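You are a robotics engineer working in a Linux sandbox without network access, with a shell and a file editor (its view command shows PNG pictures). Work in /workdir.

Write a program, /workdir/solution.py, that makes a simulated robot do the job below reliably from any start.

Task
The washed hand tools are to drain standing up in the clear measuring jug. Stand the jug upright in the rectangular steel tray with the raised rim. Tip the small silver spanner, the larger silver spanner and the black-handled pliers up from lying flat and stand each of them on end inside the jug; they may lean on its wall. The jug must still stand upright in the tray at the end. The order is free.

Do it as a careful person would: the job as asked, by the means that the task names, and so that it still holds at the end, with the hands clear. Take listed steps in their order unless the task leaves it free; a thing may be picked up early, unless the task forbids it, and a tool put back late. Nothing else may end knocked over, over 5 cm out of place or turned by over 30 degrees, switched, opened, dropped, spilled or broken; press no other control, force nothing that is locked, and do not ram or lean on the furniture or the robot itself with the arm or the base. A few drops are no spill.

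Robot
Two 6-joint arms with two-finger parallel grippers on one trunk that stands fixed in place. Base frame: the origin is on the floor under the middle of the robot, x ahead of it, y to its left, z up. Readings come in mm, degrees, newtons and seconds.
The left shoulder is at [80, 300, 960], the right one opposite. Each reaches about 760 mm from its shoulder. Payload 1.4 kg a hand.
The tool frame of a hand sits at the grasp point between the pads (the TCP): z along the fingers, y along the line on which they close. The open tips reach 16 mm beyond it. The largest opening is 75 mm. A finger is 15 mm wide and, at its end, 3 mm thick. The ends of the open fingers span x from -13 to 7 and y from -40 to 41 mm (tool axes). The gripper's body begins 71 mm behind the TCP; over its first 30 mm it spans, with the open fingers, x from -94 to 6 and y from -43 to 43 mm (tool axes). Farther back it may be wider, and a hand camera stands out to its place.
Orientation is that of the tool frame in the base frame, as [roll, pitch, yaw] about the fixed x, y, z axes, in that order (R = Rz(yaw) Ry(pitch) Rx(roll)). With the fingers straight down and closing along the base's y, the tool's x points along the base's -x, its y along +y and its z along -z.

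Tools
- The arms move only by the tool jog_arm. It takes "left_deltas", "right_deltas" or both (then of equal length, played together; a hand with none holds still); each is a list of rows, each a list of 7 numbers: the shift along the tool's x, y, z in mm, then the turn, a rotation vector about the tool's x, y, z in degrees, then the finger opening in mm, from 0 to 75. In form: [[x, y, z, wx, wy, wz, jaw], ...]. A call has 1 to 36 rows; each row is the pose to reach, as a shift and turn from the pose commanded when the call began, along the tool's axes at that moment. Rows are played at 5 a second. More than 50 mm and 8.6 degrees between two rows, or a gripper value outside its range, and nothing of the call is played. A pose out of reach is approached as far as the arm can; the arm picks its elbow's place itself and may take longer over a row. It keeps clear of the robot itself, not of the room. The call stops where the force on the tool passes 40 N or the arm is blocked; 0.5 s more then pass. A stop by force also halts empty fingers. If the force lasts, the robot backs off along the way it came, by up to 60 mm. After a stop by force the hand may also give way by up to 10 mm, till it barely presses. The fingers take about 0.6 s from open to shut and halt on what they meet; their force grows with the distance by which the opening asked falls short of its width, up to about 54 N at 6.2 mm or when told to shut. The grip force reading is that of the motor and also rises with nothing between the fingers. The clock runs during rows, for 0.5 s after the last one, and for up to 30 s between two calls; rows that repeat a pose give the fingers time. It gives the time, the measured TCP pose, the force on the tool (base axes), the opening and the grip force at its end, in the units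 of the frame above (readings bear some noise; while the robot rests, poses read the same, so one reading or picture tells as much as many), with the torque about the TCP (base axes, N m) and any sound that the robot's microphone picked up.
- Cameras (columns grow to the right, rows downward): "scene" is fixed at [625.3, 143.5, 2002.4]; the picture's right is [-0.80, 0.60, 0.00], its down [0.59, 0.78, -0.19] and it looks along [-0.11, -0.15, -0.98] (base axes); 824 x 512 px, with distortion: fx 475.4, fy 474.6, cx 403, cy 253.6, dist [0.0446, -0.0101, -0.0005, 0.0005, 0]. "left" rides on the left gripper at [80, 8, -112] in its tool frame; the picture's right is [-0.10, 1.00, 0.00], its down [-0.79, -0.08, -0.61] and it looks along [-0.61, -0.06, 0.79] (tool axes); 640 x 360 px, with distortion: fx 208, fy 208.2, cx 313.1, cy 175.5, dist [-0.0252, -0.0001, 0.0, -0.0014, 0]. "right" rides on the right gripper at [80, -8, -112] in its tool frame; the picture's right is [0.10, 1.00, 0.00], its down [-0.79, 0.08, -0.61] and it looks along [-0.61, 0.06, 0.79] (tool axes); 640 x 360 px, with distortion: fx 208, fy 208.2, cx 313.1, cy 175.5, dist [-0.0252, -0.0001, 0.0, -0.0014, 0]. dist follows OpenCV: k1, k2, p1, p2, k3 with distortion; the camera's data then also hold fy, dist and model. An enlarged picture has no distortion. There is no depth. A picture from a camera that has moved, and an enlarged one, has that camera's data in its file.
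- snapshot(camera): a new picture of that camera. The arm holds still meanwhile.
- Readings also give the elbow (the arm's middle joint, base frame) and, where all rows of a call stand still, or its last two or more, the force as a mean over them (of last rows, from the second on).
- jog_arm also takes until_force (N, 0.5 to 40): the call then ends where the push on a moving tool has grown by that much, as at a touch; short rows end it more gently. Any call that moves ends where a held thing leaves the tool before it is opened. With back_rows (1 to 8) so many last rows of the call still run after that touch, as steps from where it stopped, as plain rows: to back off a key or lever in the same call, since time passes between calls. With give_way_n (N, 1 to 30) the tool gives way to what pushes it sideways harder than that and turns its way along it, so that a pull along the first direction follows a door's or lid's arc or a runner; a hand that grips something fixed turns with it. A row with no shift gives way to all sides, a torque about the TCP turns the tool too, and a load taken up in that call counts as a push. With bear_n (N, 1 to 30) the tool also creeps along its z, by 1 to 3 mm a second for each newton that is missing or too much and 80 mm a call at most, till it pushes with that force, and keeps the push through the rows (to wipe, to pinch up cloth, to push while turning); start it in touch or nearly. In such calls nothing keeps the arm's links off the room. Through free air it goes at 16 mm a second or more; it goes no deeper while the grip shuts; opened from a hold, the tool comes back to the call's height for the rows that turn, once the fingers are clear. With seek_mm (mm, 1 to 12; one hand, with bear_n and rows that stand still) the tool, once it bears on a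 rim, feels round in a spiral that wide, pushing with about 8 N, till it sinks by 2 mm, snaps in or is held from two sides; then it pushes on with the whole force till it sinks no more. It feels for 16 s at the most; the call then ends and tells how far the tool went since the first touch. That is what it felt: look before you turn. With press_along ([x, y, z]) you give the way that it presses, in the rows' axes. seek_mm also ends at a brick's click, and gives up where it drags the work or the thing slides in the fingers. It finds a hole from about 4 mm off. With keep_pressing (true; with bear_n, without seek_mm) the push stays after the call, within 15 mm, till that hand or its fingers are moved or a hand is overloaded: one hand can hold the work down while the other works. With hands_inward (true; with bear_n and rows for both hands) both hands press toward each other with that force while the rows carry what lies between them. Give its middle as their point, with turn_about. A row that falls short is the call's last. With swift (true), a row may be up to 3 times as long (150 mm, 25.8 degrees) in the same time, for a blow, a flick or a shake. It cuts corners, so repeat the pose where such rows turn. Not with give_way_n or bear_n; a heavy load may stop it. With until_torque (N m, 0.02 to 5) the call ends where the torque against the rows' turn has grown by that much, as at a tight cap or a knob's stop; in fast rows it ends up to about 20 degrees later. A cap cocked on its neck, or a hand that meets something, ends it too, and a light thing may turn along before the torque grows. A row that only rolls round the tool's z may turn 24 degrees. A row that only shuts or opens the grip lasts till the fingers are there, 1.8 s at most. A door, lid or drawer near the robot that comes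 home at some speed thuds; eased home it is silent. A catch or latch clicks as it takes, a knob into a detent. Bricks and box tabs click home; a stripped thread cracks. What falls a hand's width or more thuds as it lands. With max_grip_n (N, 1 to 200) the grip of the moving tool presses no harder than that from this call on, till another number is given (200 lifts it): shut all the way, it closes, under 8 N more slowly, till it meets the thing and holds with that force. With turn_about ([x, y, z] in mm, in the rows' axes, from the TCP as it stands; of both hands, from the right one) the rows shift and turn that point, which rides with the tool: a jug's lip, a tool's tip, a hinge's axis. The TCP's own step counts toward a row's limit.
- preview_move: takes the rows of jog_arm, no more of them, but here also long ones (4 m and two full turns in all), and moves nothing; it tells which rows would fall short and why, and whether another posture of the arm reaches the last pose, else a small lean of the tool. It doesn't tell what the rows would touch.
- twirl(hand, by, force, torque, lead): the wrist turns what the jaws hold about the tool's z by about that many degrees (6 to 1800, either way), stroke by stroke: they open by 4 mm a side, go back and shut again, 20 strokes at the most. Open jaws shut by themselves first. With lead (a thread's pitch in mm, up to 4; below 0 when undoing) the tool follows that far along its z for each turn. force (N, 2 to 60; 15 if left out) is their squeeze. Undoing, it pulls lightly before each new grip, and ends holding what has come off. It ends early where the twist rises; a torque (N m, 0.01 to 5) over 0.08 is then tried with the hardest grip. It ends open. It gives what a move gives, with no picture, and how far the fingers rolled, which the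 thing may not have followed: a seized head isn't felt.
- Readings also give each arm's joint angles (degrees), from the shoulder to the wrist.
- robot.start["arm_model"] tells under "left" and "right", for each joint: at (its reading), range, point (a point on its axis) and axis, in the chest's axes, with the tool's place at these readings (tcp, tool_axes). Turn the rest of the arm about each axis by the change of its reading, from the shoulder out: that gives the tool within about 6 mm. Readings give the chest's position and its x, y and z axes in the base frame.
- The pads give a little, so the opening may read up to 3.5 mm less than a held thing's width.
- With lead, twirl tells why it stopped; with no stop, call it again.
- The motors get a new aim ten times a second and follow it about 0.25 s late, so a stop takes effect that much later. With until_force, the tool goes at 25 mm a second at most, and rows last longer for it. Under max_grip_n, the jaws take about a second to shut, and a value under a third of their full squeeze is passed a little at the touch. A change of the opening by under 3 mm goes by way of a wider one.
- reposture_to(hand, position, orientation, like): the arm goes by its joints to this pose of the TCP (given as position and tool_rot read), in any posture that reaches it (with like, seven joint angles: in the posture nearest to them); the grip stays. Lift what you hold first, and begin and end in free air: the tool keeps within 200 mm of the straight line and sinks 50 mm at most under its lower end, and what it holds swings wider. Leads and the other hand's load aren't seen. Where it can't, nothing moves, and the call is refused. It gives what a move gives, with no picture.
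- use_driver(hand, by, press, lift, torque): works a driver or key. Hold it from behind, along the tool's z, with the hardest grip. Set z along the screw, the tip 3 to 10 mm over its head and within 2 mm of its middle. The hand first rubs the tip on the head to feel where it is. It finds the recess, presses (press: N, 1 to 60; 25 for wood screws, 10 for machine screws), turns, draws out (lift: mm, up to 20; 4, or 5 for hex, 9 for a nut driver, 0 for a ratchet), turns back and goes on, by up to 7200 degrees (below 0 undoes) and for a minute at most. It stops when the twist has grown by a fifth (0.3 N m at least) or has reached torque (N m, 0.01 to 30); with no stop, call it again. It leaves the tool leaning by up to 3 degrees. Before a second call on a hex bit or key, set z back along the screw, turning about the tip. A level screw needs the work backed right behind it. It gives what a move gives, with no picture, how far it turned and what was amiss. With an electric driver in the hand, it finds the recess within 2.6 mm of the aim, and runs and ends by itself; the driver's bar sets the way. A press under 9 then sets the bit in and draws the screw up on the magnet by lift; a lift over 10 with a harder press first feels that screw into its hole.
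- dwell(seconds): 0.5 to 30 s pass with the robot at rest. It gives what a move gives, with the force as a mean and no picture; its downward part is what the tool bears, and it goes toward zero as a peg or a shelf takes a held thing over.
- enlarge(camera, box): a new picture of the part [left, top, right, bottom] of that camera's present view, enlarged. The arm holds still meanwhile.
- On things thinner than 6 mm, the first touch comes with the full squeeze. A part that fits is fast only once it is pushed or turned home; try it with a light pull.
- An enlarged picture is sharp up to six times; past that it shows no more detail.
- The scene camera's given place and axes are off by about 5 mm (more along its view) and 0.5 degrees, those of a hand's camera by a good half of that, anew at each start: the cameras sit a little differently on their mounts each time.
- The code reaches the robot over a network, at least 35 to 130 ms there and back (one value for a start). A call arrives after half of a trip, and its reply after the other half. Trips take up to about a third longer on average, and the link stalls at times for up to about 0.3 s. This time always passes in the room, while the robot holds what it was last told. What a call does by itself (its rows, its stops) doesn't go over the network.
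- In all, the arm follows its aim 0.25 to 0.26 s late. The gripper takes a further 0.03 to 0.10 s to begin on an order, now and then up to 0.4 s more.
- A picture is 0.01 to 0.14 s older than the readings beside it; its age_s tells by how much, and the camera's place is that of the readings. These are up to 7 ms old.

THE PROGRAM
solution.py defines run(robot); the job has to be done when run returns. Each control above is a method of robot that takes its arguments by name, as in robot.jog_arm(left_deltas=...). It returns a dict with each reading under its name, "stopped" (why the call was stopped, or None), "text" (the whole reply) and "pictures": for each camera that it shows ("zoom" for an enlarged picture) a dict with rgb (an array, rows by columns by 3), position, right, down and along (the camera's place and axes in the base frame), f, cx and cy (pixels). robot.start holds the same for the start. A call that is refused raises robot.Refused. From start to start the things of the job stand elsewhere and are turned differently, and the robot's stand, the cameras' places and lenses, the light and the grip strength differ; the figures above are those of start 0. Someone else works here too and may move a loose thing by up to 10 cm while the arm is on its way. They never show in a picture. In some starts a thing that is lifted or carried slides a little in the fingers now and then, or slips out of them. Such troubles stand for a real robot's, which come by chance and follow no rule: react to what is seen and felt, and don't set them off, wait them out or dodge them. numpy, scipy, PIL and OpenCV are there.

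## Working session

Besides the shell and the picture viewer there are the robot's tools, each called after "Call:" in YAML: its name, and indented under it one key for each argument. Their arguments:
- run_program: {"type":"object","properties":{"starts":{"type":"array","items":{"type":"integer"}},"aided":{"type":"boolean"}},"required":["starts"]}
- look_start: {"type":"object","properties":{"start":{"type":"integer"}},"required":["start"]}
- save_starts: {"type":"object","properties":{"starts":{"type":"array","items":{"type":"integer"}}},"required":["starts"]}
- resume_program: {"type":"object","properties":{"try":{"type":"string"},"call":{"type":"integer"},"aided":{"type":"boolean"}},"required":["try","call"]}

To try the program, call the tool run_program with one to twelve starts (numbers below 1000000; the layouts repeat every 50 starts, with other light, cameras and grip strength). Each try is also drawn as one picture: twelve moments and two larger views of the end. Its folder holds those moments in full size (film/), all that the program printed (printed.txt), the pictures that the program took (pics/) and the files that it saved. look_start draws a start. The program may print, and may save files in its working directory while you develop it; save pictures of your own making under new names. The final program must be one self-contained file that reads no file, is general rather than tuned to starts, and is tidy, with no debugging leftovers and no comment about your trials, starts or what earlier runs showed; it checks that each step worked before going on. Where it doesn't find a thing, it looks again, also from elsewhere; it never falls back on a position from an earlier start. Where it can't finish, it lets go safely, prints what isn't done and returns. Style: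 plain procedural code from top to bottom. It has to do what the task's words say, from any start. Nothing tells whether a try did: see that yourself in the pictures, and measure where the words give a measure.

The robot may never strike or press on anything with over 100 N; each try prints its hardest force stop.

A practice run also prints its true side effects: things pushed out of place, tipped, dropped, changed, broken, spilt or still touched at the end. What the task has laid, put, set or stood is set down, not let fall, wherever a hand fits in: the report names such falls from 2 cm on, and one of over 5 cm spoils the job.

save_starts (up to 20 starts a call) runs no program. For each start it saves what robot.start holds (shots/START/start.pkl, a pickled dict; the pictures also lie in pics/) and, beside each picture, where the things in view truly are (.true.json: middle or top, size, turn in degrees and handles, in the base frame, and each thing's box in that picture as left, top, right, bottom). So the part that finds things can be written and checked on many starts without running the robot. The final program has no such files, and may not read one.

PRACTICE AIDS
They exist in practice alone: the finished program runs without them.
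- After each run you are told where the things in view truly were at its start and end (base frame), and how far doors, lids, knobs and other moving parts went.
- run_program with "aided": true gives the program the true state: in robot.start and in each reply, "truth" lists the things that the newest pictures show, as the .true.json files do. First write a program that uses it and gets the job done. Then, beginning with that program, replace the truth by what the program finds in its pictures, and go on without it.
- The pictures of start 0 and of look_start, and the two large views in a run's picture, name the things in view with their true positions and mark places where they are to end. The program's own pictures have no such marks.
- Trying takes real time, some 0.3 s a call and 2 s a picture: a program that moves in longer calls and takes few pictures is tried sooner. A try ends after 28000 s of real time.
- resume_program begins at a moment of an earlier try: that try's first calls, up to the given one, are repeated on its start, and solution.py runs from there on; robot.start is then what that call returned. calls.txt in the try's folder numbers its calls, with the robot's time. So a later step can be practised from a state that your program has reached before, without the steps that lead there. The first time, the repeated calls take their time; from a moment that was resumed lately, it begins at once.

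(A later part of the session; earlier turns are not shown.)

Call:
run_program:
  starts: [112,50,55,53,57,10]
  aided: true

```text
start 112: the program ran to its end; ended at 489 s after 310 calls; force stops 0; side effects: none; picture: runs/027_start112/film.png
truly, at the start (base frame, mm): measuring jug middle [520.0, -276.0, 972.0], turned -21.0 degrees; drying tray top [560.0, 101.0, 901.0], turned -101.0 degrees; spanner middle [421.0, 448.0, 903.0], turned 142.0 degrees; oil jug top [506.0, -271.0, 904.0], turned -21.0 degrees; spanner middle [602.0, 322.0, 904.0], turned 23.0 degrees; circlip pliers middle [616.0, 485.0, 905.0], turned -90.0 degrees; steel tongs middle [516.0, -586.0, 908.0], turned -90.0 degrees; drying tray middle [560.0, 101.0, 909.0], turned -101.0 degrees; spanners drawer middle [560.0, -250.0, 740.0], slid to 0.0 (shut 0.0, open 400.0); pliers handle middle [586.0, 503.0, 906.0], turned to -0.0 degrees (shut 0.0, open 14.0); bearings drawer middle [560.0, -250.0, 624.0], slid to 0.0 (shut 0.0, open 400.0); steel parts dish middle [730.0, -430.0, 921.0], turned -90.0 degrees; neutral switch middle [739.0, 204.0, 910.0], turned -135.0 degrees
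truly, at the end (base frame, mm): measuring jug middle [577.0, 95.0, 976.0], turned -22.0 degrees; drying tray top [560.0, 101.0, 901.0], turned -101.0 degrees; spanner middle [594.0, 94.0, 977.0], turned -24.0 degrees; oil jug top [563.0, 100.0, 908.0], turned -22.0 degrees; spanner middle [587.0, 67.0, 993.0], turned 134.0 degrees; circlip pliers middle [566.0, 95.0, 986.0], turned 171.0 degrees; steel tongs middle [516.0, -586.0, 908.0], turned -90.0 degrees
truly, parts that move: spanners drawer slides from 0 (shut) to 400 (open) mm: 0 at the start, 0 to 0 on the way, 0 at the end; pliers handle turns from 0 (shut) to 14 (open) degrees: -0 at the start, -0 to 2.1 on the way, 0 at the end; bearings drawer slides from 0 (shut) to 400 (open) mm: 0 at the start, 0 to 0 on the way, 0 at the end; bolted input shaft turns from 0 (shut) to 360 (open) degrees: 0 at the start, 0 to 0 on the way, 0 at the end; heater dial turns from 0 (shut) to 90 (open) degrees: 0 at the start, 0 to 0 on the way, 0 at the end; bolt shank slides from 0 (shut) to 63 (open) mm: 0 at the start, 0 to 0 on the way, 0 at the end; inner mounting bolt turns from 0 (shut) to 14283 (open) degrees: 0 at the start, 0 to 0 on the way, 0 at the end; gauge lifter slides from 0 (shut) to 20 (open) mm: -0 at the start, -0 to -0 on the way, -0 at the end
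Looking again: the small spanner is no longer where it was seen.
The jug stands in the tray with all three tools in it.

start 50: the program ran to its end; ended at 528 s after 344 calls; force stops 0; side effects: none; picture: runs/027_start50/film.png
truly, at the start (base frame, mm): measuring jug middle [609.0, -238.0, 972.0], turned 36.0 degrees; drying tray top [538.0, 25.0, 901.0], turned -180.0 degrees; spanner middle [431.0, 343.0, 903.0], turned -52.0 degrees; oil jug top [597.0, -247.0, 904.0], turned 36.0 degrees; spanner middle [514.0, 446.0, 904.0], turned -92.0 degrees; circlip pliers middle [604.0, 220.0, 905.0], turned -144.0 degrees; spanners drawer middle [560.0, -300.0, 740.0], slid to 0.0 (shut 0.0, open 400.0); pliers handle middle [602.0, 255.0, 906.0], turned to -0.0 degrees (shut 0.0, open 14.0); drying tray middle [538.0, 25.0, 909.0], turned -180.0 degrees; bearings drawer middle [560.0, -300.0, 624.0], slid to 0.0 (shut 0.0, open 400.0); steel tongs middle [516.0, -636.0, 908.0], turned -90.0 degrees
truly, at the end (base frame, mm): measuring jug middle [539.0, 15.0, 976.0], turned 31.0 degrees; drying tray top [538.0, 25.0, 901.0], turned -180.0 degrees; spanner middle [548.0, 2.0, 972.0], turned 177.0 degrees; spanner middle [537.0, 13.0, 983.0], turned -28.0 degrees; circlip pliers middle [529.0, -5.0, 990.0], turned -164.0 degrees; steel tongs middle [516.0, -636.0, 908.0], turned -90.0 degrees
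truly, parts that move: spanners drawer slides from 0 (shut) to 400 (open) mm: 0 at the start, 0 to 0 on the way, 0 at the end; pliers handle turns from 0 (shut) to 14 (open) degrees: -0 at the start, -0 to 1.7 on the way, 1.4 at the end; bearings drawer slides from 0 (shut) to 400 (open) mm: 0 at the start, 0 to 0 on the way, 0 at the end; bolted input shaft turns from 0 (shut) to 360 (open) degrees: 0 at the start, 0 to 0 on the way, 0 at the end; bolt shank slides from 0 (shut) to 42 (open) mm: 0 at the start, 0 to 0 on the way, 0 at the end; outer mounting bolt turns from 0 (shut) to 9474 (open) degrees: 0 at the start, 0 to 0 on the way, 0 at the end; bolt shank slides from 0 (shut) to 63 (open) mm: 0 at the start, 0 to 0 on the way, 0 at the end; inner mounting bolt turns from 0 (shut) to 14283 (open) degrees: 0 at the start, 0 to 0 on the way, 0 at the end
Looking again: the small spanner slipped out of the fingers.
Looking again: the small spanner is no longer where it was seen.
Looking again: the pliers is no longer where it was seen.
The jug stands in the tray with all three tools in it.

start 55: the program ran to its end; ended at 436 s after 261 calls; force stops 0; side effects: none; picture: runs/027_start55/film.png
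truly, at the start (base frame, mm): measuring jug middle [531.0, -292.0, 972.0], turned 148.0 degrees; drying tray top [437.0, -6.0, 901.0], turned -4.0 degrees; spanner middle [382.0, 266.0, 903.0], turned -22.0 degrees; oil jug top [543.0, -300.0, 904.0], turned 148.0 degrees; spanner middle [490.0, 261.0, 904.0], turned 83.0 degrees; circlip pliers middle [572.0, 312.0, 905.0], turned 101.0 degrees; pliers handle middle [605.0, 299.0, 906.0], turned to -0.0 degrees (shut 0.0, open 14.0); steel tongs middle [466.0, -686.0, 908.0], turned -90.0 degrees; drying tray middle [437.0, -6.0, 909.0], turned -4.0 degrees; spanners drawer middle [510.0, -350.0, 740.0], slid to 0.0 (shut 0.0, open 400.0); neutral switch middle [689.0, 104.0, 910.0], turned -135.0 degrees; pump drive gear middle [711.0, 154.0, 907.0], turned -96.0 degrees
truly, at the end (base frame, mm): measuring jug middle [428.0, -21.0, 976.0], turned -126.0 degrees; drying tray top [437.0, -6.0, 901.0], turned -4.0 degrees; spanner middle [464.0, -14.0, 975.0], turned 174.0 degrees; oil jug top [437.0, -10.0, 908.0], turned -126.0 degrees; spanner middle [410.0, 9.0, 990.0], turned -76.0 degrees; circlip pliers middle [437.0, -17.0, 986.0], turned 154.0 degrees; inspection cover middle [450.0, 710.0, 904.0], turned -90.0 degrees; steel tongs middle [466.0, -686.0, 908.0], turned -90.0 degrees
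truly, parts that move: pliers handle turns from 0 (shut) to 14 (open) degrees: -0 at the start, -0 to -0 on the way, -0 at the end; spanners drawer slides from 0 (shut) to 400 (open) mm: 0 at the start, 0 to 0 on the way, 0 at the end; bolted input shaft turns from 0 (shut) to 360 (open) degrees: 0 at the start, 0 to 0 on the way, 0 at the end; bearings drawer slides from 0 (shut) to 400 (open) mm: 0 at the start, 0 to 0 on the way, 0 at the end; bolt shank slides from 0 (shut) to 63 (open) mm: 0 at the start, 0 to 0 on the way, 0 at the end; inner mounting bolt turns from 0 (shut) to 14283 (open) degrees: 0 at the start, 0 to 0 on the way, 0 at the end
The jug stands in the tray with all three tools in it.

start 53: the program ran to its end; ended at 872 s after 546 calls; force stops 0; side effects: none; picture: runs/027_start53/film.png
truly, at the start (base frame, mm): measuring jug middle [546.0, -357.0, 972.0], turned -99.0 degrees; drying tray top [636.0, -96.0, 901.0], turned -74.0 degrees; spanner middle [512.0, 139.0, 903.0], turned -125.0 degrees; oil jug top [548.0, -343.0, 904.0], turned -99.0 degrees; spanner middle [594.0, 333.0, 904.0], turned -82.0 degrees; circlip pliers middle [724.0, 162.0, 905.0], turned 84.0 degrees; steel tongs middle [616.0, -736.0, 908.0], turned -90.0 degrees; pliers handle middle [752.0, 140.0, 906.0], turned to -0.0 degrees (shut 0.0, open 14.0); spanners drawer middle [660.0, -400.0, 740.0], slid to 0.0 (shut 0.0, open 400.0); inspection cover middle [600.0, 660.0, 904.0], turned -90.0 degrees
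truly, at the end (base frame, mm): measuring jug middle [621.0, -88.0, 976.0], turned -107.0 degrees; drying tray top [636.0, -96.0, 901.0], turned -74.0 degrees; spanner middle [626.0, -82.0, 962.0], turned -23.0 degrees; oil jug top [625.0, -74.0, 908.0], turned -107.0 degrees; spanner middle [665.0, -55.0, 994.0], turned -157.0 degrees; circlip pliers middle [621.0, -85.0, 987.0], turned 150.0 degrees
truly, parts that move: pliers handle turns from 0 (shut) to 14 (open) degrees: -0 at the start, -0 to 2 on the way, 2 at the end; spanners drawer slides from 0 (shut) to 400 (open) mm: 0 at the start, 0 to 0 on the way, 0 at the end; bolted input shaft turns from 0 (shut) to 360 (open) degrees: 0 at the start, 0 to 0 on the way, 0 at the end; bearings drawer slides from 0 (shut) to 400 (open) mm: 0 at the start, 0 to 0 on the way, 0 at the end; inner mounting bolt turns from 0 (shut) to 14283 (open) degrees: 0 at the start, 0 to 0 on the way, 0 at the end; bolt shank slides from 0 (shut) to 63 (open) mm: 0 at the start, 0 to 0 on the way, 0 at the end
Looking again: the jug is no longer where it was seen.
The jug stands in the tray with all three tools in it.

start 57: the program ran to its end; ended at 481 s after 295 calls; force stops 0; side effects: none; picture: runs/027_start57/film.png
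truly, at the start (base frame, mm): measuring jug middle [513.0, -264.0, 972.0], turned 86.0 degrees; drying tray top [527.0, 67.0, 901.0], turned 138.0 degrees; spanner middle [423.0, 445.0, 903.0], turned -53.0 degrees; oil jug top [512.0, -279.0, 904.0], turned 86.0 degrees; spanner middle [524.0, 435.0, 904.0], turned -91.0 degrees; circlip pliers middle [616.0, 329.0, 905.0], turned 103.0 degrees; spanners drawer middle [560.0, -300.0, 740.0], slid to 0.0 (shut 0.0, open 400.0); drying tray middle [527.0, 67.0, 909.0], turned 138.0 degrees; pliers handle middle [649.0, 317.0, 906.0], turned to -0.0 degrees (shut 0.0, open 14.0); bearings drawer middle [560.0, -300.0, 624.0], slid to 0.0 (shut 0.0, open 400.0); steel tongs middle [516.0, -636.0, 908.0], turned -90.0 degrees
truly, at the end (base frame, mm): measuring jug middle [542.0, 79.0, 976.0], turned 55.0 degrees; drying tray top [527.0, 67.0, 901.0], turned 138.0 degrees; spanner middle [538.0, 59.0, 962.0], turned 0.0 degrees; oil jug top [534.0, 67.0, 908.0], turned 55.0 degrees; spanner middle [544.0, 31.0, 993.0], turned -84.0 degrees; circlip pliers middle [534.0, 57.0, 987.0], turned 164.0 degrees; steel tongs middle [516.0, -636.0, 908.0], turned -90.0 degrees; inspection cover middle [500.0, 760.0, 904.0], turned -90.0 degrees
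truly, parts that move: spanners drawer slides from 0 (shut) to 400 (open) mm: 0 at the start, 0 to 0 on the way, 0 at the end; pliers handle turns from 0 (shut) to 14 (open) degrees: -0 at the start, -0 to 3.7 on the way, -0 at the end; bearings drawer slides from 0 (shut) to 400 (open) mm: 0 at the start, 0 to 0 on the way, 0 at the end; bolted input shaft turns from 0 (shut) to 360 (open) degrees: 0 at the start, 0 to 0 on the way, 0 at the end; inner mounting bolt turns from 0 (shut) to 14283 (open) degrees: 0 at the start, 0 to 0 on the way, 0 at the end
Looking again: the pliers slipped out of the fingers.
The jug stands in the tray with all three tools in it.

start 10: the program ran to its end; ended at 758 s after 497 calls; force stops 0; side effects: none; picture: runs/027_start10/film.png
truly, at the start (base frame, mm): measuring jug middle [544.0, -266.0, 972.0], turned 68.0 degrees; drying tray top [625.0, 28.0, 901.0], turned -153.0 degrees; spanner middle [535.0, 327.0, 903.0], turned -68.0 degrees; spanner middle [650.0, 377.0, 904.0], turned -90.0 degrees; circlip pliers middle [721.0, 395.0, 905.0], turned 100.0 degrees; drying tray middle [625.0, 28.0, 909.0], turned -153.0 degrees; pliers handle middle [754.0, 382.0, 906.0], turned to -0.0 degrees (shut 0.0, open 14.0); spanners drawer middle [660.0, -300.0, 740.0], slid to 0.0 (shut 0.0, open 400.0); bearings drawer middle [660.0, -300.0, 624.0], slid to 0.0 (shut 0.0, open 400.0); steel tongs middle [616.0, -636.0, 908.0], turned -90.0 degrees
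truly, at the end (base frame, mm): measuring jug middle [624.0, 21.0, 976.0], turned 28.0 degrees; spanner middle [607.0, -2.0, 960.0], turned 8.0 degrees; oil jug top [611.0, 14.0, 908.0], turned 28.0 degrees; spanner middle [622.0, 5.0, 984.0], turned 96.0 degrees; circlip pliers middle [602.0, 5.0, 990.0], turned 147.0 degrees
truly, parts that move: pliers handle turns from 0 (shut) to 14 (open) degrees: -0 at the start, -0 to 1.5 on the way, 1.5 at the end; spanners drawer slides from 0 (shut) to 400 (open) mm: 0 at the start, 0 to 0 on the way, 0 at the end; bearings drawer slides from 0 (shut) to 400 (open) mm: 0 at the start, 0 to 0 on the way, 0 at the end; bolted input shaft turns from 0 (shut) to 360 (open) degrees: 0 at the start, 0 to 0 on the way, 0 at the end; bolt shank slides from 0 (shut) to 63 (open) mm: 0 at the start, 0 to 0 on the way, 0 at the end; inner mounting bolt turns from 0 (shut) to 14283 (open) degrees: 0 at the start, 0 to 0 on the way, 0 at the end
Looking again: the large spanner found no room in the jug.
Looking again: the large spanner slipped out of the fingers.
Looking again: the large spanner found no room in the jug.
Looking again: the large spanner slipped out of the fingers.
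Looking again: the pliers slipped out of the fingers.
Looking again: the pliers slipped out of the fingers.
The jug stands in the tray with all three tools in it.
```

```bash
cd /workdir; for r in 112 50 55 53 57 10; do echo == $r; grep "^SIDE" runs/027_start$r/log.txt | sed 's/  */ /g'; done; python hi.py 027_start10 027_start53 | grep -v "^[0-9]* SIDE\|WATCH\|still_there\|hover"
```

```text
== 112
SIDE small fit 0.63 turn [-1.8 -0.6 -0.8] foot moved 1 tilt plan 91 est 91 true 92 [ 3.8 -14.4 1.1]
SIDE large fit 0.52 turn [-0.1 -1.7 -0.1] foot moved 4 tilt plan 99 est 101 true 100 [ -0.3 -14.4 -0.8]
SIDE pliers fit 0.91 turn [ 4.9 -0.1 0.7] foot moved 2 tilt plan 80 est 80 true 80 [ 4.8 -11.5 4.4]
== 50
SIDE small fit 0.24 turn [ 0. -0.1 0. ] foot moved 0 tilt plan 92 est 92 true 93 [ 7.7 -5.3 -4.6]
SIDE large fit 0.45 turn [ -0.1 -12.7 -0. ] foot moved 30 tilt plan 93 est 105 true 93 [ 2.8 4.8 -0.6]
SIDE large fit 0.45 turn [ 4.4 -7.8 2.3] foot moved 19 tilt plan 88 est 96 true 89 [ 3.7 0.7 -0.3]
SIDE pliers fit 0.71 turn [ 9.3 -9.6 5.2] foot moved 20 tilt plan 94 est 103 true 101 [ 19.8 -11.3 5.3]
SIDE pliers fit 0.68 turn [ 7.6 -9.6 4.2] foot moved 21 tilt plan 91 est 100 true 98 [ 18.9 -10.4 4.2]
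== 55
SIDE small fit 0.45 turn [1.8 1.1 0.8] foot moved 2 tilt plan 94 est 92 true 96 [-0.4 0.1 -2.5]
SIDE large fit 0.45 turn [ 1.8 -4.8 0.7] foot moved 12 tilt plan 106 est 110 true 107 [-2.6 3.6 -4. ]
SIDE pliers fit 0.83 turn [ 3.1 -0.5 0.4] foot moved 3 tilt plan 80 est 81 true 81 [-4.3 3.7 0.4]
== 53
SIDE small fit 0.46 turn [-1.3 2.2 -0.3] foot moved 5 tilt plan 101 est 99 true 100 [ 2.5 -5. 4.3]
SIDE large fit 0.34 turn [-2.1 5.9 -0.3] foot moved 15 tilt plan 99 est 93 true 99 [ 4.7 -5.3 2.5]
SIDE large fit 0.56 turn [-0.7 1.5 -0.1] foot moved 4 tilt plan 99 est 98 true 99 [ 2. -1.9 2.1]
SIDE large fit 0.21 turn [0.3 5.5 0.1] foot moved 14 tilt plan 93 est 87 true 94 [11.3 5.2 -0.6]
SIDE pliers fit 0.66 turn [-12.5 -1.2 -1.8] foot moved 3 tilt plan 99 est 100 true 100 [ 4. -3.6 -1.7]
== 57
SIDE small fit 0.25 turn [1.4 3.5 0.4] foot moved 7 tilt plan 89 est 85 true 87 [16. -3. -0.2]
SIDE large fit 0.13 turn [-0.5 15.3 -0.1] foot moved 36 tilt plan 103 est 87 true 104 [ 20.2 -15. 5.7]
SIDE pliers fit 0.80 turn [-0.4 -3.5 -0.1] foot moved 9 tilt plan 87 est 91 true 89 [14.9 -6.1 -0.6]
== 10
SIDE small fit 0.46 turn [-1.6 8.4 -0.6] foot moved 17 tilt plan 100 est 91 true 101 [ 5.9 -4.4 -1.1]
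SIDE small fit 0.43 turn [-0.7 11.9 -0.2] foot moved 24 tilt plan 102 est 90 true 103 [ 8.1 -6.4 0.5]
SIDE large fit 0.45 turn [-3.3 6.5 -1.2] foot moved 16 tilt plan 102 est 96 true 103 [ 7. -0.4 2.8]
SIDE large fit 0.46 turn [-1.4 -4.6 -0.7] foot moved 11 tilt plan 109 est 113 true 109 [0.7 2.9 0.2]
SIDE large fit 0.45 turn [ -0.3 -10. -0.2] foot moved 25 tilt plan 102 est 112 true 111 [-1. -5.1 0.1]
SIDE large fit 0.50 turn [-1.2 -3.8 -0.6] foot moved 9 tilt plan 102 est 106 true 105 [ 0.1 -0.6 -4.4]
SIDE pliers fit 0.70 turn [-10.8 -5.7 -5.4] foot moved 9 tilt plan 99 est 105 true 102 [-0.6 -0.2 1.4]
== 027_start10
30 CAL right [0.7 0.3 0.6 2.7 1.9 -2.8] [12. 6.5 -1.8] (0.51,0.74)
48 CAL [-0.5 -0.1 -0.3 0.4 -1.4 -0.7] [1.2 -0.9 -1.3] (0.47,0.59)
65 move_jug -> None 
72 plan_pick(small) -> grip(a24 b0 [-50.7 0. 16.7]) 
114 lower_into_jug -> 5.17 
123 change_in_jug -> 1559.21 
123 put_in_jug -> None 
128 plan_rake(large 190) -> (([663.6 377.1 916.3],.),[-151. 0.8 0. ],75,[506.7 378. 269.7]) 
143 rake -> None 
149 plan_pick(large) -> grip(a24 b0 [54.7 -0. 16.7]) 
190 lay_down -> None 
190 stand_in_jug -> the large found no room in the jug 
200 put_in_jug -> the large found no room in the jug 
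205 plan_pick(large) -> grip(a24 b0 [54.7 -0. 16.7]) 
226 stopped in row 14 (left hand): the held thing left the tool; the commanded pose is now the
226 stand_in_jug -> the large slipped out of the fingers 
241 put_in_jug -> the large slipped out of the fingers 
246 plan_pick(large) -> grip(a24 b0 [-60.7 0. 16.7]) 
282 lay_down -> None 
282 stand_in_jug -> the large found no room in the jug 
290 put_in_jug -> the large found no room in the jug 
295 plan_pick(large) -> grip(a24 b0 [-60.7 0. 16.7]) 
313 stopped in row 11 (left hand): the held thing left the tool; the commanded pose is now the
313 pick_up -> the large slipped out of the fingers 
313 put_in_jug -> the large slipped out of the fingers 
322 plan_pick(large) -> grip(a24 b0 [-60.7 0. 16.7]) 
360 lower_into_jug -> 5.36 
368 change_in_jug -> 4014.42 
368 put_in_jug -> None 
372 plan_rake(pliers 190) -> (([740. 359.9 915.2],.),[-70. -12. 0.],0,[698.6 389.6 71.1]) 
387 rake -> None 
392 plan_relay(pliers) -> (grip(a-30 b20 [-45. 39.4 18.8]),[666. 405. 75.]) 
407 lay_down -> the pliers slipped out of the fingers 
408 stopped in row 1 (left hand): the held thing left the tool; the commanded pose is now the 
412 plan_pick(pliers) -> grip(a24 b-10 [-67.5 40.6 17.8]) 
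434 pick_up -> the pliers slipped out of the fingers 
434 put_in_jug -> the pliers slipped out of the fingers 
436 stopped in row 1 (left hand): the held thing left the tool; the commanded pose is now the 
443 plan_pick(pliers) -> grip(a24 b-10 [-67.5 40.6 17.8]) 
485 lower_into_jug -> 3.44 
494 change_in_jug -> 5252.75 
494 put_in_jug -> None 
jug[624,21,976]y28t0z904 small[607,-2,960]y8t132z904 large[622,5,984]y96t60z905 pliers[602,5,990]y147t61z905
== 027_start53
29 CAL right [0.5 0.2 -0. 1.5 1.8 -0. ] [-2.1 -2.4 3.8] (0.44,0.70)
47 CAL [-0.2 0.5 -0.3 -3.9 -1.8 0.8] [-24.7 6.1 7.5] (0.43,0.54)
65 move_jug -> None 
73 plan_relay(small) -> (grip(a20 b0 [4.8 -0. 16.7]),[539. 130. 105.]) 
100 lay_down -> None 
112 plan_pick(small) -> grip(a12 b0 [62.9 -0. 16.7]) 
152 lower_into_jug -> -0.02 
160 change_in_jug -> 5321.61 
160 put_in_jug -> None 
165 plan_rake(large 190) -> (([608.3 337.7 916.8],.),[-90. -13.3 0. ],75,[511.1 323.3 278.4]) 
182 rake -> None 
188 plan_relay(large) -> (grip(a20 b0 [44.2 0. 16.7]),[514. 295. 285.]) 
215 lay_down -> None 
221 plan_pick(large) -> grip(a12 b0 [-57.9 0. 16.7]) 
259 lower_into_jug -> 28.49 
276 lay_down -> None 
276 stand_in_jug -> the jug is no longer where it was seen 
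284 put_in_jug -> the jug is no longer where it was seen 
289 plan_passing(right large) -> (grip(a-45 b0 [-9.9 -0. 15.9]),[564. 120. 30.]) 
316 lay_down -> None 
322 plan_relay(right large) -> (grip(a-45 b0 [-37.9 -0. 15.9]),[514. -240. 90.]) 
350 lay_down -> None 
357 plan_pick(right large) -> grip(a12 b0 [-57.9 0. 16.7]) 
400 lower_into_jug -> 0.51 
409 change_in_jug -> 1918.44 
409 put_in_jug -> None 
413 plan_rake(pliers 190) -> (([712. 153.7 925.2],.),[-189. 19.1 0. ],0,[551.4 181.8 84.2]) 
424 rake -> None 
435 plan_rake(pliers 190) -> (([712. 153.7 925.2],.),[-189. 19.2 0. ],0,[551.4 181.9 84.2]) 
454 rake -> None 
460 plan_relay(pliers) -> (grip(a20 b-20 [-43. 38.5 18.5]),[564. 185. 75.]) 
488 lay_down -> None 
494 plan_pick(pliers) -> grip(a8 b-10 [-63.8 40.3 17.7]) 
535 lower_into_jug -> 3.90 
543 change_in_jug -> 4350.03 
543 put_in_jug -> None 
jug[621,-88,976]y-107t0z904 small[626,-82,962]y-23t50z905 large[665,-55,994]y-157t79z907 pliers[621,-85,987]y150t57z905
```

```bash
cd /workdir; ls; ls src runs; wc -l src/* main.py; cat build.sh
```

```text
__pycache__
build.sh
collect.py
dev.py
dev_solution.py
devwrap.py
exp_rake.py
fit1.py
fit2.py
fit3.py
hi.py
kin.py
lg.py
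main.py
manh.py
models.py
mv.py
pics
runs
shots
solution.py
src
src_v1
src_v2
start0
sub.py
summ.py
t_cal.py
t_cal2.py
t_cal3.py
t_edge.py
t_find.py
t_fp.py
t_held.py
t_held2.py
t_jt.py
t_jug.py
t_jug2.py
t_plan.py
t_rake.py
t_reach.py
t_side.py
t_stress.py
t_tools.py
runs:
002_start1
003_start7
004_start7
005_start7
006_start0
006_start2
006_start9
007_start4
008_start16
009_start11
009_start54
009_start66
010_start0
010_start8
010_start9
011_start9
012_start10
012_start16
013_start16
014_start16
015_start14
015_start19
015_start9
016_start12
016_start3
016_start4
016_start8
017_start12
017_start3
018_start12
019_start12
020_start12
021_start12
022_start0
022_start1
022_start12
022_start2
022_start3
022_start5
023_start12
024_start12
025_start0
025_start12
025_start6
025_start62
025_start7
026_start3
027_start10
027_start112
027_start50
027_start53
027_start55
027_start57

src:
p1.py
p2.py
p3.py
p4.py
p5.py
p6.py
p7.py
p8.py
p9.py
   185 src/p1.py
   142 src/p2.py
   180 src/p3.py
   232 src/p4.py
   239 src/p5.py
   124 src/p6.py
   241 src/p7.py
   158 src/p8.py
    92 src/p9.py
  1593 main.py
  3186 total
cd /workdir; cat src/p*.py > main.py
```

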